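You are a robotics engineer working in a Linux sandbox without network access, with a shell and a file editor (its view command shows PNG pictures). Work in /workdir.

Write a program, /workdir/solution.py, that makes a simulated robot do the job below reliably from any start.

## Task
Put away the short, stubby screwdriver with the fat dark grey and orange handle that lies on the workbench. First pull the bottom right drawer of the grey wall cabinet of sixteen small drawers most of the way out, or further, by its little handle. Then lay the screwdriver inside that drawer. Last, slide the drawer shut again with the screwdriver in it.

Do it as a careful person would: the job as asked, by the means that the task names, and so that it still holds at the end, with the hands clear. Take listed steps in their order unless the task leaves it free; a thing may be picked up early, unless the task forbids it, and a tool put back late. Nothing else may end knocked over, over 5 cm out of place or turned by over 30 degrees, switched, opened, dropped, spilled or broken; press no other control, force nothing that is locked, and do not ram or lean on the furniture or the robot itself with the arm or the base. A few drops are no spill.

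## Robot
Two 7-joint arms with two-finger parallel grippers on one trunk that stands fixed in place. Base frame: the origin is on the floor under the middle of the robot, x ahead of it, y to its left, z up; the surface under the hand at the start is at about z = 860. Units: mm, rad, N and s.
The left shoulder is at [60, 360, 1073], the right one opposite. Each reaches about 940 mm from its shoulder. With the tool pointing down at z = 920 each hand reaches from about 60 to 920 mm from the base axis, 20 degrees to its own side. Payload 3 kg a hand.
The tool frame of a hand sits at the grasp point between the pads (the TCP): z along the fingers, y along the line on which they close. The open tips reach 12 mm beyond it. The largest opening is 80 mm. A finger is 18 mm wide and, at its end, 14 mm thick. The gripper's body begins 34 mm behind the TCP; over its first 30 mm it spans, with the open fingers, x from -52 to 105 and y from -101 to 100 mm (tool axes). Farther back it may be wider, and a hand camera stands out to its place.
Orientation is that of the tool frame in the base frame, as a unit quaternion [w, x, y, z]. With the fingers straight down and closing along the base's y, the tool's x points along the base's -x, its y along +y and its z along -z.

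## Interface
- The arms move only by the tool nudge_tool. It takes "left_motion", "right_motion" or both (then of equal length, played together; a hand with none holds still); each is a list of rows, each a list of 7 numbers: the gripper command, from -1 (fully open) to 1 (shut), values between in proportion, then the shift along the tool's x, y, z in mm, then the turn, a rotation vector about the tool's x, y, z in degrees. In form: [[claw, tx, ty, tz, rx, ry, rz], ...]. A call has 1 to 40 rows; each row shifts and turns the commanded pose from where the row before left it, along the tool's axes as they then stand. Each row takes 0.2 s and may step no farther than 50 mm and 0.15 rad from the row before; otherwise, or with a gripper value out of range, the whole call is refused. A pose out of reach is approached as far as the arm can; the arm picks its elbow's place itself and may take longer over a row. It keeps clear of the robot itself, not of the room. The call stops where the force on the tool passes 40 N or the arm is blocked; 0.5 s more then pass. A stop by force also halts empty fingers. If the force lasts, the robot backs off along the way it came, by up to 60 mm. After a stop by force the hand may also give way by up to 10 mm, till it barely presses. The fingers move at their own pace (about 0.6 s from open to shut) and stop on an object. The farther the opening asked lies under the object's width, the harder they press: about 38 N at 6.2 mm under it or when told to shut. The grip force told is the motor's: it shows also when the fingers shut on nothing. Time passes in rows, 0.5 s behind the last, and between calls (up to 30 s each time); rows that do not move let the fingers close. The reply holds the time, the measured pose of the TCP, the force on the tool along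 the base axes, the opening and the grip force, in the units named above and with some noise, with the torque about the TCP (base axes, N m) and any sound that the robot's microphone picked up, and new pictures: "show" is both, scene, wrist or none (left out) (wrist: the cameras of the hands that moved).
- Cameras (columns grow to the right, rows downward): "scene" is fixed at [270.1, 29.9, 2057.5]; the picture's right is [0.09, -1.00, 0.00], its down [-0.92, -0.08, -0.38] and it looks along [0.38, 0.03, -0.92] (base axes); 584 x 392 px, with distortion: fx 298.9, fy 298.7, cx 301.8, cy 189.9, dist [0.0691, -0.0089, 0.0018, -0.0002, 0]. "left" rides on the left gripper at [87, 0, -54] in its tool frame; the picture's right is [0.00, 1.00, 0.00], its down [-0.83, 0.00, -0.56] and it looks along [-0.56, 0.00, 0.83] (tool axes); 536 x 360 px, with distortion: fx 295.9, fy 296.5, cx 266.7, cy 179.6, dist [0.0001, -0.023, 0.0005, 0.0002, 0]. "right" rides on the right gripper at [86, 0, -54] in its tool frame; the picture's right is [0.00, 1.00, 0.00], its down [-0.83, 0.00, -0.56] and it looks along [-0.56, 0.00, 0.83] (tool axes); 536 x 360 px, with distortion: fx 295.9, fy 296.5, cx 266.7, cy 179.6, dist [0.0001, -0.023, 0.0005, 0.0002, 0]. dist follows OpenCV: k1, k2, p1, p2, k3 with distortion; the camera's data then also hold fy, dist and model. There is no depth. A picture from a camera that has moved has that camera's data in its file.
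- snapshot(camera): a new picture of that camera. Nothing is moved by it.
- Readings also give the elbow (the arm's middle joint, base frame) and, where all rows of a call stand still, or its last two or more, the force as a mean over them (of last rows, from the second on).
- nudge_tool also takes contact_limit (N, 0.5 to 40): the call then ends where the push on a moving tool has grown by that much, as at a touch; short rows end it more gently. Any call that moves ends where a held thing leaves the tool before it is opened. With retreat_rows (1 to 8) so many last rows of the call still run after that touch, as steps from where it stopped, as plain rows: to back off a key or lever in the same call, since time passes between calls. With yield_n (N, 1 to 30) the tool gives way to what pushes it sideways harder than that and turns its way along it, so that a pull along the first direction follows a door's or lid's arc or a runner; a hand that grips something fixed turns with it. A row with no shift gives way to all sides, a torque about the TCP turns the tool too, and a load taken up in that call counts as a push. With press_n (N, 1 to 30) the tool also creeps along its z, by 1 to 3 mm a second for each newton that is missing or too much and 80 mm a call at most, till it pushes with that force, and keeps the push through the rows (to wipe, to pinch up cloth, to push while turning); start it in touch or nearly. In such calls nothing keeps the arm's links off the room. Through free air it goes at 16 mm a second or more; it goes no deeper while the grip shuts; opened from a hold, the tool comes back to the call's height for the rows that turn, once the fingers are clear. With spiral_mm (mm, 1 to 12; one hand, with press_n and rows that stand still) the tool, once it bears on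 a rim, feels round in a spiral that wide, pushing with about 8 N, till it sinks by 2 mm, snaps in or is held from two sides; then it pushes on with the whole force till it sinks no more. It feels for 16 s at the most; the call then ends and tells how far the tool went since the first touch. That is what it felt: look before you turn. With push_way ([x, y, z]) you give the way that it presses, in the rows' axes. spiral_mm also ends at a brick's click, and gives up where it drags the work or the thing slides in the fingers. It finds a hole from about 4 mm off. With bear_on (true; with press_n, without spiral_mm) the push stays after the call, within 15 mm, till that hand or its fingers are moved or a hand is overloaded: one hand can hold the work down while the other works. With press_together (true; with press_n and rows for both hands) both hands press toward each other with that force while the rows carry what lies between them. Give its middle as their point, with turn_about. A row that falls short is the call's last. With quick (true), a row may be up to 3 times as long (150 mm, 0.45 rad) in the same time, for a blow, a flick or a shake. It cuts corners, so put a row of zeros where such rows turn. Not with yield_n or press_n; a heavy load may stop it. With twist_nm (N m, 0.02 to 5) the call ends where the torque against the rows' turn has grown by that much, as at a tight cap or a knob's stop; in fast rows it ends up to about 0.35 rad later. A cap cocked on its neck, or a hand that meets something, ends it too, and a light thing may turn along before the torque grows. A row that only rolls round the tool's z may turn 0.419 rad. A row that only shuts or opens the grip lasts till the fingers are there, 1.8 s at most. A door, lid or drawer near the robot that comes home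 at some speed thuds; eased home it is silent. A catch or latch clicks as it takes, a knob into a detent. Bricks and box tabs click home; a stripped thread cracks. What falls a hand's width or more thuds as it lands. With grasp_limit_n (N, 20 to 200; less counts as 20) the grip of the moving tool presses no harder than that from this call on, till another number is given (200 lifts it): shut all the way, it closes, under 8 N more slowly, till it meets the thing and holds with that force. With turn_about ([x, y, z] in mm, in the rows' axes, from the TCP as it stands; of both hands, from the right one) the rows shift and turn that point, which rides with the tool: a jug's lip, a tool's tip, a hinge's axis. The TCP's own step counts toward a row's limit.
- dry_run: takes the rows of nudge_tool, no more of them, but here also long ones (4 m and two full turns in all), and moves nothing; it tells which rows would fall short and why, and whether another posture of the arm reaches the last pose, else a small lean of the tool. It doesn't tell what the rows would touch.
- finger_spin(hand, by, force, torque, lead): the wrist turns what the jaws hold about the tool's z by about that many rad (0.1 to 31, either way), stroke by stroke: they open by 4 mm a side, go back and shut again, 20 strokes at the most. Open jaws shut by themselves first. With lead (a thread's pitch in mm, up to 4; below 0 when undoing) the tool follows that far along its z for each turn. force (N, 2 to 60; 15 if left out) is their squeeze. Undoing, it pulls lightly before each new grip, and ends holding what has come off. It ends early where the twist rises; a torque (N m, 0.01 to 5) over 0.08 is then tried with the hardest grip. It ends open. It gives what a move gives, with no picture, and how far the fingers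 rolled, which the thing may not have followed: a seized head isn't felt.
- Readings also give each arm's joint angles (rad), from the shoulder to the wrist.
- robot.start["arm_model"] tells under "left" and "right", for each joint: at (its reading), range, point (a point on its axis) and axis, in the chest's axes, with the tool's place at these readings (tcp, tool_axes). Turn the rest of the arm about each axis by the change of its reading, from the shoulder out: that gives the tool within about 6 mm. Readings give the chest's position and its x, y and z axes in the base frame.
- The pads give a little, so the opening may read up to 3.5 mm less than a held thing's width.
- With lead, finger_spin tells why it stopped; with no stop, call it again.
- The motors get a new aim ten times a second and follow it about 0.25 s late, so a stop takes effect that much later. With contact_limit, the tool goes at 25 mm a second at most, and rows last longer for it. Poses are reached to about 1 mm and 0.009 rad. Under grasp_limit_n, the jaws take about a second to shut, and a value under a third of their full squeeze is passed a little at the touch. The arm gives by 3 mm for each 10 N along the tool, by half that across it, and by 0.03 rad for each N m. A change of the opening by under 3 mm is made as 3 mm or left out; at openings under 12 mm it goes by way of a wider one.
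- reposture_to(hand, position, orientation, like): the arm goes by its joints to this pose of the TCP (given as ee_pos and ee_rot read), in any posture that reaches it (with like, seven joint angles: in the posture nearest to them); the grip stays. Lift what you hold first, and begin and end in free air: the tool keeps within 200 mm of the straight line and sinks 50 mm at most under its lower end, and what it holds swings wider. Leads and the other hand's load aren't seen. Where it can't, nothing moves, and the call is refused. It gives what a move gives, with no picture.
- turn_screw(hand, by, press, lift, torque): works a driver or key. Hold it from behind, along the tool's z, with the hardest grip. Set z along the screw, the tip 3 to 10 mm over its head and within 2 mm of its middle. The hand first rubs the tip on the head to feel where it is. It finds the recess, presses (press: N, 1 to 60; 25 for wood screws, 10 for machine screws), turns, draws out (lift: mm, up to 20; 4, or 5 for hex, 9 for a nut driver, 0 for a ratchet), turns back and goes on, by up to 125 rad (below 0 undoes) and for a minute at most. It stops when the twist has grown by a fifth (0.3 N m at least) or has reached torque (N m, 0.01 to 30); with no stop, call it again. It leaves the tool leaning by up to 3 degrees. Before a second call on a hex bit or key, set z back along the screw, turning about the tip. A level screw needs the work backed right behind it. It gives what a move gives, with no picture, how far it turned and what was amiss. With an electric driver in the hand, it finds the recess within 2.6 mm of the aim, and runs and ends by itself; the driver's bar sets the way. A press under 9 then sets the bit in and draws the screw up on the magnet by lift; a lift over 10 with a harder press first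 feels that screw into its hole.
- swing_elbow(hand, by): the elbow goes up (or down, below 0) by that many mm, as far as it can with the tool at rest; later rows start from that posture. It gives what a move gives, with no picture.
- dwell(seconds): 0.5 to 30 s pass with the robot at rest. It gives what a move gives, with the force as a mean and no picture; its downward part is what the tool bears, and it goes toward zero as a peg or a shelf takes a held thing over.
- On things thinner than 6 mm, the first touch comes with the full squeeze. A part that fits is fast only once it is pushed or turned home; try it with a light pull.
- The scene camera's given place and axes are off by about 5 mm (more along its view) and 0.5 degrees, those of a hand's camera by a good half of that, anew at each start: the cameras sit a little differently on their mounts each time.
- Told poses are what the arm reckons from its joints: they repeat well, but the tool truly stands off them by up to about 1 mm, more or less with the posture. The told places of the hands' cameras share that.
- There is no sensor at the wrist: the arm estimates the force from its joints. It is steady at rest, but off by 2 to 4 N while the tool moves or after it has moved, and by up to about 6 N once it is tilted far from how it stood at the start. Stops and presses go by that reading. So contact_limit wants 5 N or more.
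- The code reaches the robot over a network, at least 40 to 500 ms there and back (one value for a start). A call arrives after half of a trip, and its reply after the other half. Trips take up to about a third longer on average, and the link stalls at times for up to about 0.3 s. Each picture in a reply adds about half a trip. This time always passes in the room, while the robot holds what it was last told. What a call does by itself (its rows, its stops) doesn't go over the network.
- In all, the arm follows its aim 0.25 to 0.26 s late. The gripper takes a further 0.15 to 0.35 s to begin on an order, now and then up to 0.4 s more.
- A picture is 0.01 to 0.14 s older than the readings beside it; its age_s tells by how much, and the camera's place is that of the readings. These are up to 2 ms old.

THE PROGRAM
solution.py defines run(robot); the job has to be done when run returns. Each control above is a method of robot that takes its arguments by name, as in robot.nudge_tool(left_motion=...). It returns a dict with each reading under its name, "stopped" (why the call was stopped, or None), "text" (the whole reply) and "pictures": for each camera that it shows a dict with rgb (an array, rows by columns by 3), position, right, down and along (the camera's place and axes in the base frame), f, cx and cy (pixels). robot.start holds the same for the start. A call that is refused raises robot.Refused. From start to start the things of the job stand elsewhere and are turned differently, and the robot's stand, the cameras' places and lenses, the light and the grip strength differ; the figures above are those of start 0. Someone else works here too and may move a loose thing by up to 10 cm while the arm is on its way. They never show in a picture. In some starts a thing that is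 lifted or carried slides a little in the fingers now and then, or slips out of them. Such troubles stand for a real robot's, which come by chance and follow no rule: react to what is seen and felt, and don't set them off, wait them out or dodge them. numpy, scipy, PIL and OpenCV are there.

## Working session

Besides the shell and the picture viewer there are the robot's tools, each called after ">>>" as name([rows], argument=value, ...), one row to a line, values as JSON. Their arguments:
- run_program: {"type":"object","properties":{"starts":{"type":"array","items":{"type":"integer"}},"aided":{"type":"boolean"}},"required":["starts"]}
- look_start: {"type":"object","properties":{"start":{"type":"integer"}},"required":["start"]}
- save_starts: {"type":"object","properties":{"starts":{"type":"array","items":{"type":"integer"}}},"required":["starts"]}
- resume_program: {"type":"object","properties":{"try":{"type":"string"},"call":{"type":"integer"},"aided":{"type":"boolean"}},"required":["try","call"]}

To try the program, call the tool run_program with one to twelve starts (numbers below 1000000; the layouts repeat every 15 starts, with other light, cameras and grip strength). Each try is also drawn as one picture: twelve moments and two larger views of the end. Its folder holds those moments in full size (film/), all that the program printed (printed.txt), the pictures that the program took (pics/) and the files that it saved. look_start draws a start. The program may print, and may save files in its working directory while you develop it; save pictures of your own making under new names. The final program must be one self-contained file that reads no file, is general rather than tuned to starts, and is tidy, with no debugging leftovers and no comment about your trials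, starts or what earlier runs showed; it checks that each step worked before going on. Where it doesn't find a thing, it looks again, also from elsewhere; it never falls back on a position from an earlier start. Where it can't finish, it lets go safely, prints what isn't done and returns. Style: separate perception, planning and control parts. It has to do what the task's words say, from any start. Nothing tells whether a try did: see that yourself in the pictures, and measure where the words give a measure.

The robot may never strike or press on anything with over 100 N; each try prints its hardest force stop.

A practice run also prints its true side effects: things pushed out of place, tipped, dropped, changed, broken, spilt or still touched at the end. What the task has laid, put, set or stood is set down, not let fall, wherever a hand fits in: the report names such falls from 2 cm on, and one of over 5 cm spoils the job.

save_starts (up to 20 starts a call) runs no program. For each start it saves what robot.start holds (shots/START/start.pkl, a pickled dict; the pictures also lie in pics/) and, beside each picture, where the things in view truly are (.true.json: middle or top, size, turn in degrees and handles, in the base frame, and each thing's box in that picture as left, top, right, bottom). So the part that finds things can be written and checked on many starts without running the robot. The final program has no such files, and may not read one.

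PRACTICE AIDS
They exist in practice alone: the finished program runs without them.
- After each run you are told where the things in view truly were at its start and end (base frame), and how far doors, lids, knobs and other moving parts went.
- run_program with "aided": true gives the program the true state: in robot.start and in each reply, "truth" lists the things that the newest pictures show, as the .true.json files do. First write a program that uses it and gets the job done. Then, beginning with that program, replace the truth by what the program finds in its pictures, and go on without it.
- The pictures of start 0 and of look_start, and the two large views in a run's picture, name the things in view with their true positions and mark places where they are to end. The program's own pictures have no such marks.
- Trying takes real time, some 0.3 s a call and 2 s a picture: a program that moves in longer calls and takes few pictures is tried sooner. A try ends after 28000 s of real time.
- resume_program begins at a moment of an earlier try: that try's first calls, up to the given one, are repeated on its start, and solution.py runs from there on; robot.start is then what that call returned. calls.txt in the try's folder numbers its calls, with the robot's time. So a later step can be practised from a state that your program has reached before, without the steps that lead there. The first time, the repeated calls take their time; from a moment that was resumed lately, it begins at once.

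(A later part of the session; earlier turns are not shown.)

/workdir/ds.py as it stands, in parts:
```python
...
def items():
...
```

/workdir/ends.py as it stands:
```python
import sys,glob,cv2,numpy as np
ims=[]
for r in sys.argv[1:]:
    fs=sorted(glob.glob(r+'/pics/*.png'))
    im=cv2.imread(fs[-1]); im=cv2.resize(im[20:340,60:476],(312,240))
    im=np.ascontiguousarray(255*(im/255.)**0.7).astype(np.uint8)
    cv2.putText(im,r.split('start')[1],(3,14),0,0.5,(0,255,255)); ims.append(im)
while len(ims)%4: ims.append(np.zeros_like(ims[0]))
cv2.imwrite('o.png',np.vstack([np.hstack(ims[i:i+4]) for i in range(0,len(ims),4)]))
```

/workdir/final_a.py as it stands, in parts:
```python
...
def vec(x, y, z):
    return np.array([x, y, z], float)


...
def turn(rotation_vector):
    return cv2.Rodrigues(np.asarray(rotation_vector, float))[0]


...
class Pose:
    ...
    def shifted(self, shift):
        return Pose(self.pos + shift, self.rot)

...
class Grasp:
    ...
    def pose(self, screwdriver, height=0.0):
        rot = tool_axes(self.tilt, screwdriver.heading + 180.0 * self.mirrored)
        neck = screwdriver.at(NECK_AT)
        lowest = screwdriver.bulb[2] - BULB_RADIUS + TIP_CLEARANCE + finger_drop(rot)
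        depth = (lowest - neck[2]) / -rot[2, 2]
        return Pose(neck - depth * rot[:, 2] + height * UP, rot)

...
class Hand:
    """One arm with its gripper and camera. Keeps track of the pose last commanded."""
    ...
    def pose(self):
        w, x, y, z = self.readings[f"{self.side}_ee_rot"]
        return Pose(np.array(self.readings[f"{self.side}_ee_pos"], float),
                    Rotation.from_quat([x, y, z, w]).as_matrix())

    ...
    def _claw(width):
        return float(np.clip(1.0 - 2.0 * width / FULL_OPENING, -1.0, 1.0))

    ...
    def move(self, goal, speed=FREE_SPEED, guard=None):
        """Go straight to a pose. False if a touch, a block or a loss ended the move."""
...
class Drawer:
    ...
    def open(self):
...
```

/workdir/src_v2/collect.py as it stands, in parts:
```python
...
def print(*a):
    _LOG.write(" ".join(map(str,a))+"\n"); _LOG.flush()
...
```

```bash
cd /workdir; cat > solution.py <<'E'
import numpy as np
def run(robot):
    x = robot.start["left_ee_pos"][0]
    front = 877.7
    def go(to, speed, **k):
        nonlocal x
        n = min(40, int(np.ceil(abs(to - x) / (0.2 * speed))))
        r = robot.nudge_tool(left_motion=[[0.55, 0, 0, (to - x) / n, 0, 0, 0]] * n, **k)
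        x = r["left_ee_pos"][0] if r["stopped"] else to
        return r
    rng = np.random.default_rng(1)
    for speed in (4.0, 2.0, 1.0):
        for limit in (12, 20, 30):
            out = []
            for i in range(5):
                go(front - 4 - rng.uniform(0, 1), 15.0)
                r = go(front + 1.2, speed, contact_limit=limit)
                s = r["stopped"] or ""
                out.append(("F" if "passed" in s else "T" if s else "-") + f"{r['left_ee_pos'][0]-front:+.1f}")
            print(speed, limit, *out)
    go(front - 10, 15.0)
E
```

```text
(no output)
```

>>> resume_program(try="runs/017_start308", call=17)

```text
start 308: the program ran to its end; ended at 263 s after 91 calls; force stops 0; side effects: none; picture: runs/023_start308/film.png
truly, at the start (base frame, mm): bottom right small parts cabinet drawer middle [964.0, 44.0, 1199.0], slid to 0.0 (shut 0.0, open 125.0); stubby screwdriver middle [301.0, -13.0, 872.0], turned -161.0 degrees; bottom right small parts cabinet drawer inside top [966.0, 44.0, 1182.0], turned -90.0 degrees
truly, at the end (base frame, mm): bottom right small parts cabinet drawer middle [964.0, 44.0, 1199.0], slid to -0.0 (shut 0.0, open 125.0); stubby screwdriver middle [301.0, -13.0, 872.0], turned -161.0 degrees; bottom right small parts cabinet drawer inside top [966.0, 44.0, 1182.0], turned -90.0 degrees; third right small parts cabinet drawer middle [964.0, 44.0, 1272.0], slid to 0.0 (shut 0.0, open 125.0); bottom third small parts cabinet drawer middle [964.0, 141.0, 1199.0], slid to 0.0 (shut 0.0, open 125.0); washer middle [966.0, 141.0, 1183.0], turned 0.0 degrees; third third small parts cabinet drawer middle [964.0, 141.0, 1272.0], slid to 0.0 (shut 0.0, open 125.0); second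 right small parts cabinet drawer middle [964.0, 44.0, 1345.0], slid to 0.0 (shut 0.0, open 125.0); second third small parts cabinet drawer middle [964.0, 141.0, 1345.0], slid to 0.0 (shut 0.0, open 125.0); bottom second small parts cabinet drawer middle [964.0, 238.0, 1199.0], slid to 0.0 (shut 0.0, open 125.0); third second small parts cabinet drawer middle [964.0, 238.0, 1272.0], slid to 0.0 (shut 0.0, open 125.0); top right small parts cabinet drawer middle [964.0, 44.0, 1418.0], slid to 0.0 (shut 0.0, open 125.0); top third small parts cabinet drawer middle [964.0, 141.0, 1418.0], slid to 0.0 (shut 0.0, open 125.0); second second small parts cabinet drawer middle [964.0, 238.0, 1345.0], slid to 0.0 (shut 0.0, open 125.0); top second small parts cabinet drawer middle [964.0, 238.0, 1418.0], slid to 0.0 (shut 0.0, open 125.0); bottom left small parts cabinet drawer middle [964.0, 335.0, 1199.0], slid to 0.0 (shut 0.0, open 125.0)
truly, parts that move: bottom right small parts cabinet drawer slides from 0 (shut) to 125 (open) mm: 0 at the start, 0 to 0 on the way, -0 at the end; nail slides from 0 (shut) to 29 (open) mm: 0 at the start, 0 to 0 on the way, 0 at the end; right screw turns from -1080 (shut) to 0 (open) degrees: 0 at the start, 0 to 0 on the way, 0 at the end; second third small parts cabinet drawer slides from 0 (shut) to 125 (open) mm: 0 at the start, 0 to 0 on the way, 0 at the end; top third small parts cabinet drawer slides from 0 (shut) to 125 (open) mm: 0 at the start, 0 to 0 on the way, 0 at the end; second second small parts cabinet drawer slides from 0 (shut) to 125 (open) mm: 0 at the start, 0 to 0 on the way, 0 at the end; third third small parts cabinet drawer slides from 0 (shut) to 125 (open) mm: 0 at the start, 0 to 0 on the way, 0 at the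 end; top second small parts cabinet drawer slides from 0 (shut) to 125 (open) mm: 0 at the start, 0 to 0 on the way, 0 at the end
4.0 12 -+0.1 -+0.2 -+0.1 -+0.2 -+0.3
4.0 20 -+0.1 -+0.1 -+0.0 -+0.2 -+0.2
4.0 30 -+0.1 -+0.0 -+0.1 -+0.2 -+0.2
2.0 12 -+0.2 -+0.0 -+0.1 -+0.1 -+0.0
2.0 20 -+0.1 -+0.1 -+0.3 -+0.2 -+0.1
2.0 30 -+0.0 -+0.1 -+0.1 -+0.1 -+0.3
1.0 12 -+0.1 T+0.0 -+0.1 -+0.2 -+0.1
1.0 20 -+0.1 -+0.1 -+0.1 --0.1 -+0.2
1.0 30 -+0.2 -+0.0 -+0.5 -+0.1 -+0.0
```

```bash
cd /workdir; ./mkfinal.sh; md5sum solution.py final_a.py; for r in runs/016_* runs/017_*; do echo -n "${r##*start}:$(grep -c snapshot $r/calls.txt) "; done; echo; python3 -c "
import random; random.seed(5); print([random.randrange(1000,66000)*15+k for k in (0,1,2,3,4,5,6,7,8,9,10,11,12,13,14)])"
```

```text
unused: ['run']
undefined: ['trouble']
long: [] lines 1395
dcf765c79517eff4f57f5b8f88f0330e  solution.py
dcf765c79517eff4f57f5b8f88f0330e  final_a.py
300:15 301:15 302:15 303:15 304:15 305:15 306:15 307:15 308:15 309:15 310:15 311:15 312:15 313:15 314:15 
[627330, 266101, 744197, 367443, 796699, 693740, 941466, 842242, 742343, 655974, 921685, 536051, 43512, 841108, 472739]
```

>>> run_program(starts=[481500,72901,915302,260418,38854,603725,144006,829657,357068,990009,518410,207026])

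```text
start 481500: the program ran to its end; ended at 144 s after 71 calls; force stops 0; side effects: none; picture: runs/024_start481500/film.png
truly, at the start (base frame, mm): bottom right small parts cabinet drawer middle [964.0, -55.0, 1199.0], slid to 0.0 (shut 0.0, open 125.0); stubby screwdriver middle [448.0, 187.0, 872.0], turned -21.0 degrees; bottom right small parts cabinet drawer inside top [966.0, -55.0, 1182.0], turned -90.0 degrees
truly, at the end (base frame, mm): bottom right small parts cabinet drawer middle [964.0, -55.0, 1199.0], slid to -0.0 (shut 0.0, open 125.0); bottom right small parts cabinet drawer inside top [966.0, -55.0, 1182.0], turned -90.0 degrees; big screwdriver middle [255.0, 492.0, 896.0], turned -172.0 degrees; maroon screwdriver middle [276.0, 512.0, 889.0], turned -172.0 degrees; long chisel middle [298.0, 492.0, 887.0], turned 180.0 degrees
truly, parts that move: bottom right small parts cabinet drawer slides from 0 (shut) to 125 (open) mm: 0 at the start, 0 to 124.8 on the way, -0 at the end; right screw turns from -1080 (shut) to 0 (open) degrees: 0 at the start, 0 to 0 on the way, 0 at the end; left screw turns from -1080 (shut) to 0 (open) degrees: -1080 at the start, -1080 to -1080 on the way, -1080 at the end; second right small parts cabinet drawer slides from 0 (shut) to 125 (open) mm: 0 at the start, 0 to 0 on the way, 0 at the end; top right small parts cabinet drawer slides from 0 (shut) to 125 (open) mm: 0 at the start, 0 to 0 on the way, 0 at the end; third right small parts cabinet drawer slides from 0 (shut) to 125 (open) mm: 0 at the start, 0 to 0 on the way, 0 at the end; second third small parts cabinet drawer slides from 0 (shut) to 125 (open) mm: 0 at the start, 0 to 0 on the way, 0 at the end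; top third small parts cabinet drawer slides from 0 (shut) to 125 (open) mm: 0 at the start, 0 to 0 on the way, 0 at the end
Done: the screwdriver is in the shut drawer.

start 72901: the program ran to its end; ended at 144 s after 71 calls; force stops 0; side effects: none; picture: runs/024_start72901/film.png
truly, at the start (base frame, mm): bottom right small parts cabinet drawer middle [1014.0, 95.0, 1199.0], slid to 0.0 (shut 0.0, open 125.0); stubby screwdriver middle [437.0, 189.0, 872.0], turned 156.0 degrees
truly, at the end (base frame, mm): bottom right small parts cabinet drawer middle [1014.0, 95.0, 1199.0], slid to -0.0 (shut 0.0, open 125.0); stubby screwdriver middle [1009.0, 95.0, 1193.0], turned 2.0 degrees
truly, parts that move: bottom right small parts cabinet drawer slides from 0 (shut) to 125 (open) mm: 0 at the start, 0 to 124.8 on the way, -0 at the end; second third small parts cabinet drawer slides from 0 (shut) to 125 (open) mm: 0 at the start, 0 to 0 on the way, 0 at the end; top third small parts cabinet drawer slides from 0 (shut) to 125 (open) mm: 0 at the start, 0 to 0 on the way, 0 at the end; second second small parts cabinet drawer slides from 0 (shut) to 125 (open) mm: 0 at the start, 0 to 0 on the way, 0 at the end; top second small parts cabinet drawer slides from 0 (shut) to 125 (open) mm: 0 at the start, 0 to 0 on the way, 0 at the end; third third small parts cabinet drawer slides from 0 (shut) to 125 (open) mm: 0 at the start, 0 to 0 on the way, 0 at the end; third second small parts cabinet drawer slides from 0 (shut) to 125 (open) mm: 0 at the start, 0 to 0 on the way, 0 at the end; second right small parts cabinet drawer slides from 0 (shut) to 125 (open) mm: 0 at the start, 0 to 0 on the way, 0 at the end
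Done: the screwdriver is in the shut drawer.

start 915302: the program ran to its end; ended at 172 s after 72 calls; force stops 0; side effects: none; picture: runs/024_start915302/film.png
truly, at the start (base frame, mm): bottom right small parts cabinet drawer middle [964.0, 44.0, 1199.0], slid to 0.0 (shut 0.0, open 125.0); stubby screwdriver middle [303.0, 3.0, 872.0], turned 159.0 degrees; bottom right small parts cabinet drawer inside top [966.0, 44.0, 1182.0], turned -90.0 degrees
truly, at the end (base frame, mm): bottom right small parts cabinet drawer middle [964.0, 44.0, 1199.0], slid to -0.0 (shut 0.0, open 125.0); stubby screwdriver middle [956.0, 42.0, 1193.0], turned 2.0 degrees; bottom right small parts cabinet drawer inside top [966.0, 44.0, 1182.0], turned -90.0 degrees; big screwdriver middle [255.0, 592.0, 896.0], turned -172.0 degrees
truly, parts that move: bottom right small parts cabinet drawer slides from 0 (shut) to 125 (open) mm: 0 at the start, 0 to 124.8 on the way, -0 at the end; right screw turns from -1080 (shut) to 0 (open) degrees: 0 at the start, 0 to 0 on the way, 0 at the end; second third small parts cabinet drawer slides from 0 (shut) to 125 (open) mm: 0 at the start, 0 to 0 on the way, 0 at the end; top third small parts cabinet drawer slides from 0 (shut) to 125 (open) mm: 0 at the start, 0 to 0 on the way, 0 at the end; second second small parts cabinet drawer slides from 0 (shut) to 125 (open) mm: 0 at the start, 0 to 0 on the way, 0 at the end; third third small parts cabinet drawer slides from 0 (shut) to 125 (open) mm: 0 at the start, 0 to 0 on the way, 0 at the end; top second small parts cabinet drawer slides from 0 (shut) to 125 (open) mm: 0 at the start, 0 to 0 on the way, 0 at the end; third second small parts cabinet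 drawer slides from 0 (shut) to 125 (open) mm: 0 at the start, 0 to 0 on the way, 0 at the end
Done: the screwdriver is in the shut drawer.

start 260418: the program ran to its end; ended at 137 s after 72 calls; force stops 0; side effects: none; picture: runs/024_start260418/film.png
truly, at the start (base frame, mm): bottom right small parts cabinet drawer middle [914.0, 95.0, 1199.0], slid to 0.0 (shut 0.0, open 125.0); stubby screwdriver middle [364.0, 255.0, 872.0], turned -15.0 degrees
truly, at the end (base frame, mm): bottom right small parts cabinet drawer middle [914.0, 95.0, 1199.0], slid to -0.0 (shut 0.0, open 125.0); stubby screwdriver middle [909.0, 94.0, 1193.0], turned -1.0 degrees; bottom right small parts cabinet drawer inside top [916.0, 95.0, 1182.0], turned -90.0 degrees; big screwdriver middle [205.0, 642.0, 896.0], turned -172.0 degrees
truly, parts that move: bottom right small parts cabinet drawer slides from 0 (shut) to 125 (open) mm: 0 at the start, 0 to 124.8 on the way, -0 at the end; second third small parts cabinet drawer slides from 0 (shut) to 125 (open) mm: 0 at the start, 0 to 0 on the way, 0 at the end; third third small parts cabinet drawer slides from 0 (shut) to 125 (open) mm: 0 at the start, 0 to 0 on the way, 0 at the end; top third small parts cabinet drawer slides from 0 (shut) to 125 (open) mm: 0 at the start, 0 to 0 on the way, 0 at the end; second second small parts cabinet drawer slides from 0 (shut) to 125 (open) mm: 0 at the start, 0 to 0 on the way, 0 at the end; third second small parts cabinet drawer slides from 0 (shut) to 125 (open) mm: 0 at the start, 0 to 0 on the way, 0 at the end; second right small parts cabinet drawer slides from 0 (shut) to 125 (open) mm: 0 at the start, 0 to 0 on the way, 0 at the end;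 third right small parts cabinet drawer slides from 0 (shut) to 125 (open) mm: 0 at the start, 0 to 0 on the way, 0 at the end
Done: the screwdriver is in the shut drawer.

start 38854: the program ran to its end; ended at 136 s after 71 calls; force stops 0; side effects: none; picture: runs/024_start38854/film.png
truly, at the start (base frame, mm): bottom right small parts cabinet drawer middle [914.0, 94.0, 1199.0], slid to 0.0 (shut 0.0, open 125.0); stubby screwdriver middle [362.0, 342.0, 872.0], turned 25.0 degrees; bottom right small parts cabinet drawer inside top [916.0, 94.0, 1182.0], turned -90.0 degrees
truly, at the end (base frame, mm): bottom right small parts cabinet drawer middle [914.0, 94.0, 1199.0], slid to -0.0 (shut 0.0, open 125.0); stubby screwdriver middle [911.0, 94.0, 1193.0], turned -1.0 degrees; bottom right small parts cabinet drawer inside top [916.0, 94.0, 1182.0], turned -90.0 degrees; big screwdriver middle [205.0, 642.0, 896.0], turned -172.0 degrees
truly, parts that move: bottom right small parts cabinet drawer slides from 0 (shut) to 125 (open) mm: 0 at the start, 0 to 124.8 on the way, -0 at the end; second third small parts cabinet drawer slides from 0 (shut) to 125 (open) mm: 0 at the start, 0 to 0 on the way, 0 at the end; third third small parts cabinet drawer slides from 0 (shut) to 125 (open) mm: 0 at the start, 0 to 0 on the way, 0 at the end; top third small parts cabinet drawer slides from 0 (shut) to 125 (open) mm: 0 at the start, 0 to 0 on the way, 0 at the end; second second small parts cabinet drawer slides from 0 (shut) to 125 (open) mm: 0 at the start, 0 to 0 on the way, 0 at the end; third second small parts cabinet drawer slides from 0 (shut) to 125 (open) mm: 0 at the start, 0 to 0 on the way, 0 at the end; second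 right small parts cabinet drawer slides from 0 (shut) to 125 (open) mm: 0 at the start, 0 to 0 on the way, 0 at the end; third right small parts cabinet drawer slides from 0 (shut) to 125 (open) mm: 0 at the start, 0 to 0 on the way, 0 at the end
Done: the screwdriver is in the shut drawer.

start 603725: the program ran to its end; ended at 138 s after 71 calls; force stops 0; side effects: none; picture: runs/024_start603725/film.png
truly, at the start (base frame, mm): bottom right small parts cabinet drawer middle [964.0, 44.0, 1199.0], slid to 0.0 (shut 0.0, open 125.0); stubby screwdriver middle [310.0, -60.0, 872.0], turned 0.0 degrees; bottom right small parts cabinet drawer inside top [966.0, 44.0, 1182.0], turned -90.0 degrees
truly, at the end (base frame, mm): bottom right small parts cabinet drawer middle [964.0, 44.0, 1199.0], slid to -0.0 (shut 0.0, open 125.0); stubby screwdriver middle [959.0, 42.0, 1193.0], turned -2.0 degrees; bottom right small parts cabinet drawer inside top [966.0, 44.0, 1182.0], turned -90.0 degrees; big screwdriver middle [255.0, 592.0, 896.0], turned -172.0 degrees
truly, parts that move: bottom right small parts cabinet drawer slides from 0 (shut) to 125 (open) mm: 0 at the start, 0 to 124.8 on the way, -0 at the end; right screw turns from -1080 (shut) to 0 (open) degrees: 0 at the start, 0 to 0 on the way, 0 at the end; second third small parts cabinet drawer slides from 0 (shut) to 125 (open) mm: 0 at the start, 0 to 0 on the way, 0 at the end; top third small parts cabinet drawer slides from 0 (shut) to 125 (open) mm: 0 at the start, 0 to 0 on the way, 0 at the end; second second small parts cabinet drawer slides from 0 (shut) to 125 (open) mm: 0 at the start, 0 to 0 on the way, 0 at the end; top second small parts cabinet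 drawer slides from 0 (shut) to 125 (open) mm: 0 at the start, 0 to 0 on the way, 0 at the end; third third small parts cabinet drawer slides from 0 (shut) to 125 (open) mm: 0 at the start, 0 to 0 on the way, 0 at the end; third second small parts cabinet drawer slides from 0 (shut) to 125 (open) mm: 0 at the start, 0 to 0 on the way, 0 at the end
Done: the screwdriver is in the shut drawer.

start 144006: the program ran to its end; ended at 151 s after 72 calls; force stops 0; side effects: none; picture: runs/024_start144006/film.png
truly, at the start (base frame, mm): bottom right small parts cabinet drawer middle [964.0, -6.0, 1199.0], slid to 0.0 (shut 0.0, open 125.0); stubby screwdriver middle [449.0, -140.0, 872.0], turned -72.0 degrees; bottom right small parts cabinet drawer inside top [965.0, -6.0, 1182.0], turned -90.0 degrees
truly, at the end (base frame, mm): bottom right small parts cabinet drawer middle [964.0, -6.0, 1199.0], slid to -0.0 (shut 0.0, open 125.0); bottom right small parts cabinet drawer inside top [965.0, -6.0, 1182.0], turned -90.0 degrees; big screwdriver middle [255.0, 542.0, 896.0], turned -172.0 degrees; oak chisel middle [288.0, 616.0, 901.0], turned 21.0 degrees; maroon screwdriver middle [276.0, 562.0, 889.0], turned -172.0 degrees; long chisel middle [298.0, 542.0, 887.0], turned 180.0 degrees
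truly, parts that move: bottom right small parts cabinet drawer slides from 0 (shut) to 125 (open) mm: 0 at the start, 0 to 124.8 on the way, -0 at the end; right screw turns from -1080 (shut) to 0 (open) degrees: 0 at the start, 0 to 0 on the way, 0 at the end; left screw turns from -1080 (shut) to 0 (open) degrees: -1080 at the start, -1080 to -1080 on the way, -1080 at the end; second right small parts cabinet drawer slides from 0 (shut) to 125 (open) mm: 0 at the start, 0 to 0 on the way, 0 at the end; top right small parts cabinet drawer slides from 0 (shut) to 125 (open) mm: 0 at the start, 0 to 0 on the way, 0 at the end; third right small parts cabinet drawer slides from 0 (shut) to 125 (open) mm: 0 at the start, 0 to 0 on the way, 0 at the end; second third small parts cabinet drawer slides from 0 (shut) to 125 (open) mm: 0 at the start, 0 to 0 on the way, 0 at the end; top third small parts cabinet drawer slides from 0 (shut) to 125 (open) mm: 0 at the start, 0 to 0 on the way, 0 at the end
Done: the screwdriver is in the shut drawer.

start 829657: the program ran to its end; ended at 142 s after 70 calls; force stops 0; side effects: none; picture: runs/024_start829657/film.png
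truly, at the start (base frame, mm): bottom right small parts cabinet drawer middle [964.0, 45.0, 1199.0], slid to 0.0 (shut 0.0, open 125.0); stubby screwdriver middle [391.0, -47.0, 872.0], turned -10.0 degrees; bottom right small parts cabinet drawer inside top [966.0, 45.0, 1182.0], turned -90.0 degrees
truly, at the end (base frame, mm): bottom right small parts cabinet drawer middle [964.0, 45.0, 1199.0], slid to -0.0 (shut 0.0, open 125.0); stubby screwdriver middle [959.0, 45.0, 1193.0], turned 0.0 degrees; bottom right small parts cabinet drawer inside top [966.0, 45.0, 1182.0], turned -90.0 degrees; big screwdriver middle [255.0, 592.0, 896.0], turned -172.0 degrees
truly, parts that move: bottom right small parts cabinet drawer slides from 0 (shut) to 125 (open) mm: 0 at the start, 0 to 124.8 on the way, -0 at the end; right screw turns from -1080 (shut) to 0 (open) degrees: 0 at the start, 0 to 0 on the way, 0 at the end; second third small parts cabinet drawer slides from 0 (shut) to 125 (open) mm: 0 at the start, 0 to 0 on the way, 0 at the end; top third small parts cabinet drawer slides from 0 (shut) to 125 (open) mm: 0 at the start, 0 to 0 on the way, 0 at the end; second second small parts cabinet drawer slides from 0 (shut) to 125 (open) mm: 0 at the start, 0 to 0 on the way, 0 at the end; top second small parts cabinet drawer slides from 0 (shut) to 125 (open) mm: 0 at the start, 0 to 0 on the way, 0 at the end; third third small parts cabinet drawer slides from 0 (shut) to 125 (open) mm: 0 at the start, 0 to 0 on the way, 0 at the end; third second small parts cabinet drawer slides from 0 (shut) to 125 (open) mm: 0 at the start, 0 to 0 on the way, 0 at the end
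Done: the screwdriver is in the shut drawer.

start 357068: the program ran to its end; ended at 141 s after 70 calls; force stops 0; side effects: none; picture: runs/024_start357068/film.png
truly, at the start (base frame, mm): bottom right small parts cabinet drawer middle [964.0, 44.0, 1199.0], slid to 0.0 (shut 0.0, open 125.0); stubby screwdriver middle [301.0, -13.0, 872.0], turned -161.0 degrees; bottom right small parts cabinet drawer inside top [966.0, 44.0, 1182.0], turned -90.0 degrees
truly, at the end (base frame, mm): bottom right small parts cabinet drawer middle [964.0, 44.0, 1199.0], slid to -0.0 (shut 0.0, open 125.0); stubby screwdriver middle [963.0, 44.0, 1193.0], turned -1.0 degrees; bottom right small parts cabinet drawer inside top [966.0, 44.0, 1182.0], turned -90.0 degrees
truly, parts that move: bottom right small parts cabinet drawer slides from 0 (shut) to 125 (open) mm: 0 at the start, 0 to 124.8 on the way, -0 at the end; right screw turns from -1080 (shut) to 0 (open) degrees: 0 at the start, 0 to 0 on the way, 0 at the end; second third small parts cabinet drawer slides from 0 (shut) to 125 (open) mm: 0 at the start, 0 to 0 on the way, 0 at the end; top third small parts cabinet drawer slides from 0 (shut) to 125 (open) mm: 0 at the start, 0 to 0 on the way, 0 at the end; second second small parts cabinet drawer slides from 0 (shut) to 125 (open) mm: 0 at the start, 0 to 0 on the way, 0 at the end; third third small parts cabinet drawer slides from 0 (shut) to 125 (open) mm: 0 at the start, 0 to 0 on the way, 0 at the end; top second small parts cabinet drawer slides from 0 (shut) to 125 (open) mm: 0 at the start, 0 to 0 on the way, 0 at the end; third second small parts cabinet drawer slides from 0 (shut) to 125 (open) mm: 0 at the start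, 0 to 0 on the way, 0 at the end
Done: the screwdriver is in the shut drawer.

start 990009: the program ran to its end; ended at 145 s after 70 calls; force stops 1, the hardest at 40 N; side effects: none; picture: runs/024_start990009/film.png
truly, at the start (base frame, mm): bottom right small parts cabinet drawer middle [1014.0, 44.0, 1199.0], slid to 0.0 (shut 0.0, open 125.0); stubby screwdriver middle [320.0, -121.0, 872.0], turned -74.0 degrees
truly, at the end (base frame, mm): bottom right small parts cabinet drawer middle [1014.0, 44.0, 1199.0], slid to -0.0 (shut 0.0, open 125.0); stubby screwdriver middle [1005.0, 46.0, 1193.0], turned 0.0 degrees; bottom right small parts cabinet drawer inside top [1016.0, 44.0, 1182.0], turned -90.0 degrees; big screwdriver middle [305.0, 592.0, 896.0], turned -172.0 degrees
truly, parts that move: bottom right small parts cabinet drawer slides from 0 (shut) to 125 (open) mm: 0 at the start, 0 to 124.8 on the way, -0 at the end; right screw turns from -1080 (shut) to 0 (open) degrees: 0 at the start, 0 to 0 on the way, 0 at the end; second third small parts cabinet drawer slides from 0 (shut) to 125 (open) mm: 0 at the start, 0 to 0 on the way, 0 at the end; top third small parts cabinet drawer slides from 0 (shut) to 125 (open) mm: 0 at the start, 0 to 0 on the way, 0 at the end; second second small parts cabinet drawer slides from 0 (shut) to 125 (open) mm: 0 at the start, 0 to 0 on the way, 0 at the end; top second small parts cabinet drawer slides from 0 (shut) to 125 (open) mm: 0 at the start, 0 to 0 on the way, 0 at the end; third third small parts cabinet drawer slides from 0 (shut) to 125 (open) mm: 0 at the start, 0 to 0 on the way, 0 at the end; third second small parts cabinet drawer slides from 0 (shut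) to 125 (open) mm: 0 at the start, 0 to 0 on the way, 0 at the end
Done: the screwdriver is in the shut drawer.

start 518410: the program ran to its end; ended at 150 s after 73 calls; force stops 0; side effects: none; picture: runs/024_start518410/film.png
truly, at the start (base frame, mm): bottom right small parts cabinet drawer middle [964.0, 44.0, 1199.0], slid to 0.0 (shut 0.0, open 125.0); stubby screwdriver middle [373.0, -87.0, 872.0], turned 4.0 degrees; bottom right small parts cabinet drawer inside top [966.0, 44.0, 1182.0], turned -90.0 degrees
truly, at the end (base frame, mm): bottom right small parts cabinet drawer middle [964.0, 44.0, 1199.0], slid to -0.0 (shut 0.0, open 125.0); stubby screwdriver middle [961.0, 44.0, 1193.0], turned 1.0 degrees; big screwdriver middle [255.0, 592.0, 896.0], turned -172.0 degrees
truly, parts that move: bottom right small parts cabinet drawer slides from 0 (shut) to 125 (open) mm: 0 at the start, 0 to 124.8 on the way, -0 at the end; right screw turns from -1080 (shut) to 0 (open) degrees: 0 at the start, 0 to 0 on the way, 0 at the end; second third small parts cabinet drawer slides from 0 (shut) to 125 (open) mm: 0 at the start, 0 to 0 on the way, 0 at the end; top third small parts cabinet drawer slides from 0 (shut) to 125 (open) mm: 0 at the start, 0 to 0 on the way, 0 at the end; second second small parts cabinet drawer slides from 0 (shut) to 125 (open) mm: 0 at the start, 0 to 0 on the way, 0 at the end; top second small parts cabinet drawer slides from 0 (shut) to 125 (open) mm: 0 at the start, 0 to 0 on the way, 0 at the end; third third small parts cabinet drawer slides from 0 (shut) to 125 (open) mm: 0 at the start, 0 to 0 on the way, 0 at the end; third second small parts cabinet drawer slides from 0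 (shut) to 125 (open) mm: 0 at the start, 0 to 0 on the way, 0 at the end
Done: the screwdriver is in the shut drawer.

start 207026: the program ran to its end; ended at 136 s after 70 calls; force stops 0; side effects: none; picture: runs/024_start207026/film.png
truly, at the start (base frame, mm): bottom right small parts cabinet drawer middle [964.0, 45.0, 1199.0], slid to 0.0 (shut 0.0, open 125.0); stubby screwdriver middle [370.0, 134.0, 872.0], turned 20.0 degrees
truly, at the end (base frame, mm): bottom right small parts cabinet drawer middle [964.0, 45.0, 1199.0], slid to -0.0 (shut 0.0, open 125.0); stubby screwdriver middle [962.0, 44.0, 1193.0], turned 0.0 degrees; bottom right small parts cabinet drawer inside top [966.0, 45.0, 1182.0], turned -90.0 degrees; big screwdriver middle [255.0, 592.0, 896.0], turned -172.0 degrees
truly, parts that move: bottom right small parts cabinet drawer slides from 0 (shut) to 125 (open) mm: 0 at the start, 0 to 124.8 on the way, -0 at the end; right screw turns from -1080 (shut) to 0 (open) degrees: 0 at the start, 0 to 0 on the way, 0 at the end; second third small parts cabinet drawer slides from 0 (shut) to 125 (open) mm: 0 at the start, 0 to 0 on the way, 0 at the end; top third small parts cabinet drawer slides from 0 (shut) to 125 (open) mm: 0 at the start, 0 to 0 on the way, 0 at the end; second second small parts cabinet drawer slides from 0 (shut) to 125 (open) mm: 0 at the start, 0 to 0 on the way, 0 at the end; top second small parts cabinet drawer slides from 0 (shut) to 125 (open) mm: 0 at the start, 0 to 0 on the way, 0 at the end; third third small parts cabinet drawer slides from 0 (shut) to 125 (open) mm: 0 at the start, 0 to 0 on the way, 0 at the end; third second small parts cabinet drawer slides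 from 0 (shut) to 125 (open) mm: 0 at the start, 0 to 0 on the way, 0 at the end
Done: the screwdriver is in the shut drawer.
```

```bash
cd /workdir; python3 ends.py runs/024_*; paste runs/024_start990009/calls.txt runs/024_start207026/calls.txt | awk '{d1=$2-p1; d2=$6-p2; p1=$2; p2=$6; printf "%s:%s %.1f/%.1f  ", $1, substr($4,1,3), d1, d2} END{print ""}'; cat > solution.py <<'E'
def run(robot):
    s = robot.start
    print({k: v for k, v in s.items() if k in ("t", "stopped", "left_ee_pos", "left_ft_force", "left_grip_width")}, [l for l in str(s.get("text")).split("\n") if "so far" in l])
E
```

```text
1:rep 3.1/2.9  2:sna 0.1/0.1  3:rep 6.3/6.6  4:sna 0.2/0.0  5:rep 6.3/6.2  6:rep 2.8/2.4  7:sna 0.1/0.1  8:rep 2.2/2.1  9:sna 0.2/0.0  10:nud 2.0/1.9  11:rep 3.2/2.8  12:nud 1.5/1.4  13:sna 0.1/0.0  14:nud 2.3/2.1  15:sna 0.2/0.0  16:nud 2.3/2.2  17:nud 1.6/1.6  18:nud 2.8/3.2  19:nud 1.2/1.4  20:nud 1.0/0.8  21:nud 1.3/1.1  22:nud 5.3/5.2  23:nud 4.7/4.4  24:nud 1.8/1.4  25:nud 1.0/1.0  26:nud 1.9/1.7  27:nud 1.9/1.8  28:rep 6.6/5.4  29:sna 0.2/0.1  30:rep 4.1/3.4  31:sna 0.1/0.1  32:nud 4.2/4.2  33:sna 0.1/0.1  34:nud 1.7/2.0  35:nud 0.9/0.8  36:nud 1.9/1.7  37:nud 4.6/4.6  38:nud 2.1/2.0  39:nud 1.3/1.1  40:sna 0.1/0.1  41:nud 1.4/1.2  42:nud 3.2/3.1  43:nud 1.1/1.0  44:sna 0.2/0.1  45:rep 2.9/2.2  46:nud 1.1/0.9  47:sna 0.2/0.1  48:nud 1.3/1.1  49:nud 3.0/2.7  50:nud 1.1/1.0  51:sna 0.1/0.0  52:nud 1.4/1.1  53:nud 3.3/3.2  54:nud 3.0/3.1  55:nud 1.6/1.5  56:nud 3.7/3.6  57:nud 2.8/2.7  58:rep 3.2/3.2  59:nud 1.2/1.1  60:sna 0.2/0.1  61:nud 2.2/2.0  62:nud 6.6/6.6  63:nud 3.4/3.6  64:nud 1.2/1.5  65:nud 0.9/0.8  66:nud 1.9/1.7  67:nud 2.0/2.0  68:sna 0.2/0.1  69:rep 4.0/3.4  70:rep 0.8/0.8  
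```

View /workdir/o.png

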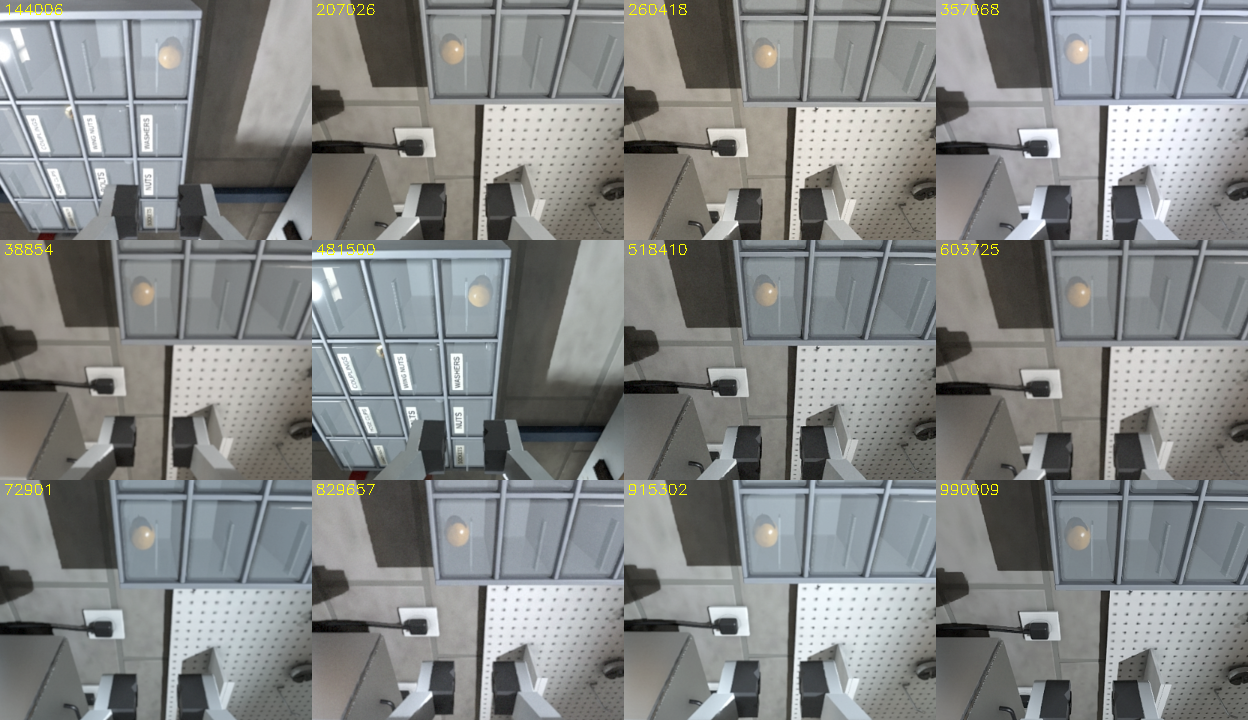

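>>> resume_program(try="runs/024_start990009", call=18)

```text
start 990009: the program ran to its end; ended at 37 s after 0 calls; force stops 1, the hardest at 40 N; side effects: parts drawer4 is still touched; picture: runs/025_start990009/film.png
truly, at the start (base frame, mm): bottom right small parts cabinet drawer middle [1014.0, 44.0, 1199.0], slid to 0.0 (shut 0.0, open 125.0); stubby screwdriver middle [320.0, -121.0, 872.0], turned -74.0 degrees
truly, at the end (base frame, mm): bottom right small parts cabinet drawer middle [1014.0, 44.0, 1199.0], slid to -0.0 (shut 0.0, open 125.0); stubby screwdriver middle [320.0, -121.0, 872.0], turned -74.0 degrees; third right small parts cabinet drawer middle [1014.0, 44.0, 1272.0], slid to 0.0 (shut 0.0, open 125.0); bottom third small parts cabinet drawer middle [1014.0, 141.0, 1199.0], slid to 0.0 (shut 0.0, open 125.0); third third small parts cabinet drawer middle [1014.0, 141.0, 1272.0], slid to 0.0 (shut 0.0, open 125.0); second right small parts cabinet drawer middle [1014.0, 44.0, 1345.0], slid to 0.0 (shut 0.0, open 125.0); second third small parts cabinet drawer middle [1014.0, 141.0, 1345.0], slid to 0.0 (shut 0.0, open 125.0); bottom second small parts cabinet drawer middle [1014.0, 238.0, 1199.0], slid to 0.0 (shut 0.0, open 125.0); top right small parts cabinet drawer middle [1014.0, 44.0, 1418.0], slid to 0.0 (shut 0.0, open 125.0); top third small parts cabinet drawer middle [1014.0, 141.0, 1418.0], slid to 0.0 (shut 0.0, open 125.0); bottom left small parts cabinet drawer middle [1014.0, 335.0, 1199.0], slid to 0.0 (shut 0.0, open 125.0); ultrasonic bath plug middle [1088.0, -200.0, 1100.0], turned -90.0 degrees; wooden mallet middle [1008.0, 100.0, 890.0], turned -90.0 degrees; hammer middle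 [912.0, 10.0, 876.0], turned -90.0 degrees; beech bradawl middle [835.0, -30.0, 870.0], turned 75.0 degrees; bath lid middle [937.0, -300.0, 1056.0], turned -90.0 degrees
truly, parts that move: bottom right small parts cabinet drawer slides from 0 (shut) to 125 (open) mm: 0 at the start, 0 to 0 on the way, -0 at the end; right screw turns from -1080 (shut) to 0 (open) degrees: 0 at the start, 0 to 0 on the way, 0 at the end; second third small parts cabinet drawer slides from 0 (shut) to 125 (open) mm: 0 at the start, 0 to 0 on the way, 0 at the end; top third small parts cabinet drawer slides from 0 (shut) to 125 (open) mm: 0 at the start, 0 to 0 on the way, 0 at the end; third third small parts cabinet drawer slides from 0 (shut) to 125 (open) mm: 0 at the start, 0 to 0 on the way, 0 at the end; second right small parts cabinet drawer slides from 0 (shut) to 125 (open) mm: 0 at the start, 0 to 0 on the way, 0 at the end; top right small parts cabinet drawer slides from 0 (shut) to 125 (open) mm: 0 at the start, 0 to 0 on the way, 0 at the end; third right small parts cabinet drawer slides from 0 (shut) to 125 (open) mm: 0 at the start, 0 to 0 on the way, 0 at the end
{'stopped': 'stopped in row 11 (left hand): the force on the tool passed its limit at 40 N (the readings are from after the stop); the commanded pose is now the measured one', 't': 37.3, 'left_ee_pos': [927.7, 45.8, 1213.8], 'left_ft_force': [-0.8, 1.4, 1.2], 'left_grip_width': 18.0} ['stops so far: 1, the hardest at 40 N']
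```

```bash
cd /workdir; python3 - <<'E'
s=open('final_a.py').read()
s+='''

def run(robot):
    robot.start.setdefault("arm_model", None)
    g = globals(); g["ArmModel"] = lambda *a: None
    h = Hand(robot, "left"); h.claw = Hand._claw(18.0)
    base = Pose(h.pose.pos.copy(), h.pose.rot.copy()); base.pos[0] = 927.7
    rng = np.random.default_rng(2)
    for name, rv in (("flat", (0, 0, 0)), ("about x", (2.5, 0, 0)), ("about y", (0, 2.5, 0))):
        out = []
        for i in range(70):
            rot = base.rot @ turn(np.radians(vec(*rv) + rng.normal(0, 0.15, 3)))
            p = Pose(base.pos + vec(-0.5 if any(rv) else 0.0, rng.uniform(-1.5, 1.5), rng.uniform(-1, 1)), rot)
            h.move(p.shifted(vec(-3.5 - rng.uniform(0, 0.8), 0, 0)), 25.0)
            ok = h.move(p.shifted(vec(1.6, 0, 0)), 4.0, 14.0)
            s = h.readings["stopped"] or ""
            out.append("F" if "passed" in s else "T" if s else ".")
        print(name, "".join(out), h.pose.pos, h.readings["left_ft_force"])
    h.move(base.shifted(vec(-30, 0, 0)), 25.0)
'''
open('solution.py','w').write(s)
E
```

```text
(no output)
```

>>> resume_program(try="runs/024_start990009", call=17)

```text
start 990009: the program ran to its end; ended at 714 s after 421 calls; force stops 1, the hardest at 40 N; side effects: parts drawer4 is still touched; picture: runs/026_start990009/film.png
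truly, at the start (base frame, mm): bottom right small parts cabinet drawer middle [1014.0, 44.0, 1199.0], slid to 0.0 (shut 0.0, open 125.0); stubby screwdriver middle [320.0, -121.0, 872.0], turned -74.0 degrees
truly, at the end (base frame, mm): bottom right small parts cabinet drawer middle [982.0, 44.0, 1199.0], slid to 32.2 (shut 0.0, open 125.0); stubby screwdriver middle [320.0, -121.0, 872.0], turned -74.0 degrees; third right small parts cabinet drawer middle [1014.0, 44.0, 1272.0], slid to 0.0 (shut 0.0, open 125.0); bottom third small parts cabinet drawer middle [1014.0, 141.0, 1199.0], slid to 0.0 (shut 0.0, open 125.0); third third small parts cabinet drawer middle [1014.0, 141.0, 1272.0], slid to 0.0 (shut 0.0, open 125.0); second right small parts cabinet drawer middle [1014.0, 44.0, 1345.0], slid to 0.0 (shut 0.0, open 125.0); second third small parts cabinet drawer middle [1014.0, 141.0, 1345.0], slid to 0.0 (shut 0.0, open 125.0); bottom second small parts cabinet drawer middle [1014.0, 238.0, 1199.0], slid to 0.0 (shut 0.0, open 125.0); top right small parts cabinet drawer middle [1014.0, 44.0, 1418.0], slid to 0.0 (shut 0.0, open 125.0); top third small parts cabinet drawer middle [1014.0, 141.0, 1418.0], slid to 0.0 (shut 0.0, open 125.0); bottom left small parts cabinet drawer middle [1014.0, 335.0, 1199.0], slid to 0.0 (shut 0.0, open 125.0); ultrasonic bath plug middle [1088.0, -200.0, 1100.0], turned -90.0 degrees; wooden mallet middle [1008.0, 100.0, 890.0], turned -90.0 degrees; beech bradawl middle [835.0, -30.0, 870.0], turned 75.0 degrees; hammer middle [912.0, 10.0, 876.0], turned -90.0 degrees; firmer chisel middle [835.0, 200.0, 871.0], turned -86.0 degrees
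truly, parts that move: bottom right small parts cabinet drawer slides from 0 (shut) to 125 (open) mm: 0 at the start, 0 to 32.2 on the way, 32.2 at the end; right screw turns from -1080 (shut) to 0 (open) degrees: 0 at the start, 0 to 0 on the way, 0 at the end; second third small parts cabinet drawer slides from 0 (shut) to 125 (open) mm: 0 at the start, 0 to 0 on the way, 0 at the end; top third small parts cabinet drawer slides from 0 (shut) to 125 (open) mm: 0 at the start, 0 to 0 on the way, 0 at the end; third third small parts cabinet drawer slides from 0 (shut) to 125 (open) mm: 0 at the start, 0 to 0 on the way, 0 at the end; second right small parts cabinet drawer slides from 0 (shut) to 125 (open) mm: 0 at the start, 0 to 0 on the way, 0 at the end; top right small parts cabinet drawer slides from 0 (shut) to 125 (open) mm: 0 at the start, 0 to 0 on the way, 0 at the end; third right small parts cabinet drawer slides from 0 (shut) to 125 (open) mm: 0 at the start, 0 to 0 on the way, 0 at the end
flat F........T............................................................ [ 925.5   46.1 1211.6] [0.9, -0.5, -0.6]
about x ...................................................................... [ 920.4   48.3 1205.4] [-1.7, 2.8, 13.0]
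about y ...................................................................... [ 917.8   61.5 1205.4] [-0.2, -5.8, 12.7]
```

```bash
cd /workdir; python3 - <<'E'
s=open('final_a.py').read()
s+='''

def run(robot):
    g = globals(); g["ArmModel"] = lambda *a: None
    h = Hand(robot, "left"); h.claw = Hand._claw(18.0)
    base = Pose(h.pose.pos.copy(), h.pose.rot.copy()); base.pos[0] = 927.7
    joints = robot.start["left_joint angles"]
    rng = np.random.default_rng(2)
    for name, speed, rv in (("slow", 1.5, (0, 0, 0)), ("flat", 4.0, (0, 0, 0)), ("about x", 4.0, (2.0, 0, 0)), ("about y", 4.0, (0, 2.0, 0))):
        out = []
        for i in range(25):
            rot = base.rot @ turn(np.radians(vec(*rv) + rng.normal(0, 0.15, 3)))
            p = Pose(base.pos + vec(-0.4 if any(rv) else 0.0, rng.uniform(-1.5, 1.5), rng.uniform(-1, 1)), rot)
            h.aim = p.shifted(vec(-5.0 - rng.uniform(0, 0.8), 0, 0))
            x, y, z, w = Rotation.from_matrix(rot).as_quat().tolist()
            robot.reposture_to(hand="left", position=h.aim.pos.tolist(), orientation=[w, x, y, z], like=joints)
            robot.dwell(seconds=6.0)
            h.move(p.shifted(vec(1.6, 0, 0)), speed, 14.0)
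            s = h.readings["stopped"] or ""
            out.append("F" if "passed" in s else "T" if s else ".")
            end = h.pose.pos
            h.move(h.aim.shifted(vec(-6, 0, 0)), 25.0)
        print(name, "".join(out), end)
'''
open('solution.py','w').write(s)
E
```

```text
(no output)
```

>>> resume_program(try="runs/024_start990009", call=17)

```text
start 990009: the program ran to its end; ended at 1228 s after 400 calls; force stops 2, the hardest at 40 N; side effects: none; picture: runs/027_start990009/film.png
truly, at the start (base frame, mm): bottom right small parts cabinet drawer middle [1014.0, 44.0, 1199.0], slid to 0.0 (shut 0.0, open 125.0); stubby screwdriver middle [320.0, -121.0, 872.0], turned -74.0 degrees
truly, at the end (base frame, mm): bottom right small parts cabinet drawer middle [1014.0, 44.0, 1199.0], slid to -0.0 (shut 0.0, open 125.0); stubby screwdriver middle [320.0, -121.0, 872.0], turned -74.0 degrees; bottom right small parts cabinet drawer inside top [1016.0, 44.0, 1182.0], turned -90.0 degrees; third right small parts cabinet drawer middle [1014.0, 44.0, 1272.0], slid to 0.0 (shut 0.0, open 125.0); bottom third small parts cabinet drawer middle [1014.0, 141.0, 1199.0], slid to 0.0 (shut 0.0, open 125.0); third third small parts cabinet drawer middle [1014.0, 141.0, 1272.0], slid to 0.0 (shut 0.0, open 125.0); second right small parts cabinet drawer middle [1014.0, 44.0, 1345.0], slid to 0.0 (shut 0.0, open 125.0); second third small parts cabinet drawer middle [1014.0, 141.0, 1345.0], slid to 0.0 (shut 0.0, open 125.0); top right small parts cabinet drawer middle [1014.0, 44.0, 1418.0], slid to 0.0 (shut 0.0, open 125.0); top third small parts cabinet drawer middle [1014.0, 141.0, 1418.0], slid to 0.0 (shut 0.0, open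 125.0); ultrasonic bath plug middle [1088.0, -200.0, 1100.0], turned -90.0 degrees; wooden mallet middle [1008.0, 100.0, 890.0], turned -90.0 degrees; hammer middle [912.0, 10.0, 876.0], turned -90.0 degrees; beech bradawl middle [835.0, -30.0, 870.0], turned 75.0 degrees; firmer chisel middle [835.0, 200.0, 871.0], turned -86.0 degrees; bath lid middle [937.0, -300.0, 1056.0], turned -90.0 degrees
truly, parts that move: bottom right small parts cabinet drawer slides from 0 (shut) to 125 (open) mm: 0 at the start, 0 to 0 on the way, -0 at the end; third right small parts cabinet drawer slides from 0 (shut) to 125 (open) mm: 0 at the start, 0 to 0 on the way, 0 at the end; bottom third small parts cabinet drawer slides from 0 (shut) to 125 (open) mm: 0 at the start, 0 to 0 on the way, 0 at the end; third third small parts cabinet drawer slides from 0 (shut) to 125 (open) mm: 0 at the start, 0 to 0 on the way, 0 at the end; second right small parts cabinet drawer slides from 0 (shut) to 125 (open) mm: 0 at the start, 0 to 0 on the way, 0 at the end; second third small parts cabinet drawer slides from 0 (shut) to 125 (open) mm: 0 at the start, 0 to 0 on the way, 0 at the end; top right small parts cabinet drawer slides from 0 (shut) to 125 (open) mm: 0 at the start, 0 to 0 on the way, 0 at the end; top third small parts cabinet drawer slides from 0 (shut) to 125 (open) mm: 0 at the start, 0 to 0 on the way, 0 at the end
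slow ......F.................. [ 928.    45.  1214.2]
flat ....F............T....... [ 928.    45.3 1212.9]
about x .......T................. [ 927.6   47.6 1212.8]
about y T........................ [ 927.4   44.9 1213.1]
```

```bash
cd /workdir; ./mkfinal.sh; md5sum solution.py final_a.py; grep -nE "note|debug|truth|open\(\"|imwrite|start [0-9]|trial|TODO" solution.py; grep -n "print(" solution.py; grep -nE "^# (=|-|[A-Z][a-z]+( job)?$)" solution.py | grep -v "====" ; sed -n '148,166p' solution.py; sed -n '/^class Load/,/^def sight(/p' solution.py
```

```text
unused: ['run']
undefined: ['trouble']
long: [] lines 1395
dcf765c79517eff4f57f5b8f88f0330e  solution.py
dcf765c79517eff4f57f5b8f88f0330e  final_a.py
1390:            print("Done: the screwdriver is in the shut drawer.")
1392:            print("The drawer is shut, but the screwdriver laid in it does not show from outside.")
1394:        print(f"Stopped: {trouble}. Not done: {'; '.join(to_do)}.")
57:# Geometry
150:# Perception
230:# --- The cabinet: the thin bars between its drawers are lighter than the gaps beside them. ---
377:# --- The screwdriver: an orange butt on a handle that is darker than what lies around it. ---
616:# Planning
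885:# Control
1033:# The job

# ======================================================================================
# Perception
# ======================================================================================

MOUNT_SPREAD = np.array([2.0, 2.0, 3.0, 0.005, 0.005, 0.005])   # of a camera's place and axes
BAR_TRUST = 0.4     # weight of one piece of a bar against what is told of the camera
SPOKES = np.linspace(0.0, 360.0, 28, endpoint=False)    # angles about the screwdriver's axis


class View:
    """A picture with its camera's model.

    The mount is a correction of the camera's told place (mm) and axes (rad), in its own axes.
    The views of one camera share that array, so they all gain from its calibration.
    """

    def __init__(self, picture, mount=None):
        self.rgb = np.asarray(picture["rgb"], np.float32)
class Load:
    """The screwdriver in a hand: where it lay, and where it now sits, in tool axes."""

    def __init__(self, hand, screwdriver):
        self.hand = hand
        self.origin, self.taken_at = screwdriver, hand.pose
        self.held = pinched(hand.pose, screwdriver)
        self.pattern = Pattern(hand.look(), hand.pose, self.held)

    def check(self):
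        """Follow a slide in the fingers. False if the screwdriver is gone or not recognised."""
        self.hand.wait()
        if not self.hand.holding:
            return False
        seen = self.pattern.follow(self.hand.look(), self.hand.pose, self.held)
        if seen.score > LIKELY:
            self.held = seen
        return seen.score > LIKELY


def sightings(robot, drawer):
    """Scan the bench from more and more places, and yield what may be the screwdriver:
    a sure sighting at once, and the best of the doubtful ones at the end."""
    hand, found, given = drawer.hand, [], []

    def best(least):
        for thing in sorted(found, key=lambda thing: -thing.score):
            known = any(np.linalg.norm(thing.bulb - other.bulb) < 40.0 for other in given)
            if thing.score > least and not known and drawer.leaves_room(thing):
                given.append(thing)
                yield thing

    for pose in bench_poses(hand.side):
        if hand.travel(pose):
            found += find_screwdrivers(hand.look())
            yield from best(SURE)
    found += find_screwdrivers(View(robot.snapshot(camera="scene")["pictures"]["scene"]))
    yield from islice(best(POSSIBLE), 3)


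def sight(hand, drawer, expected):
```

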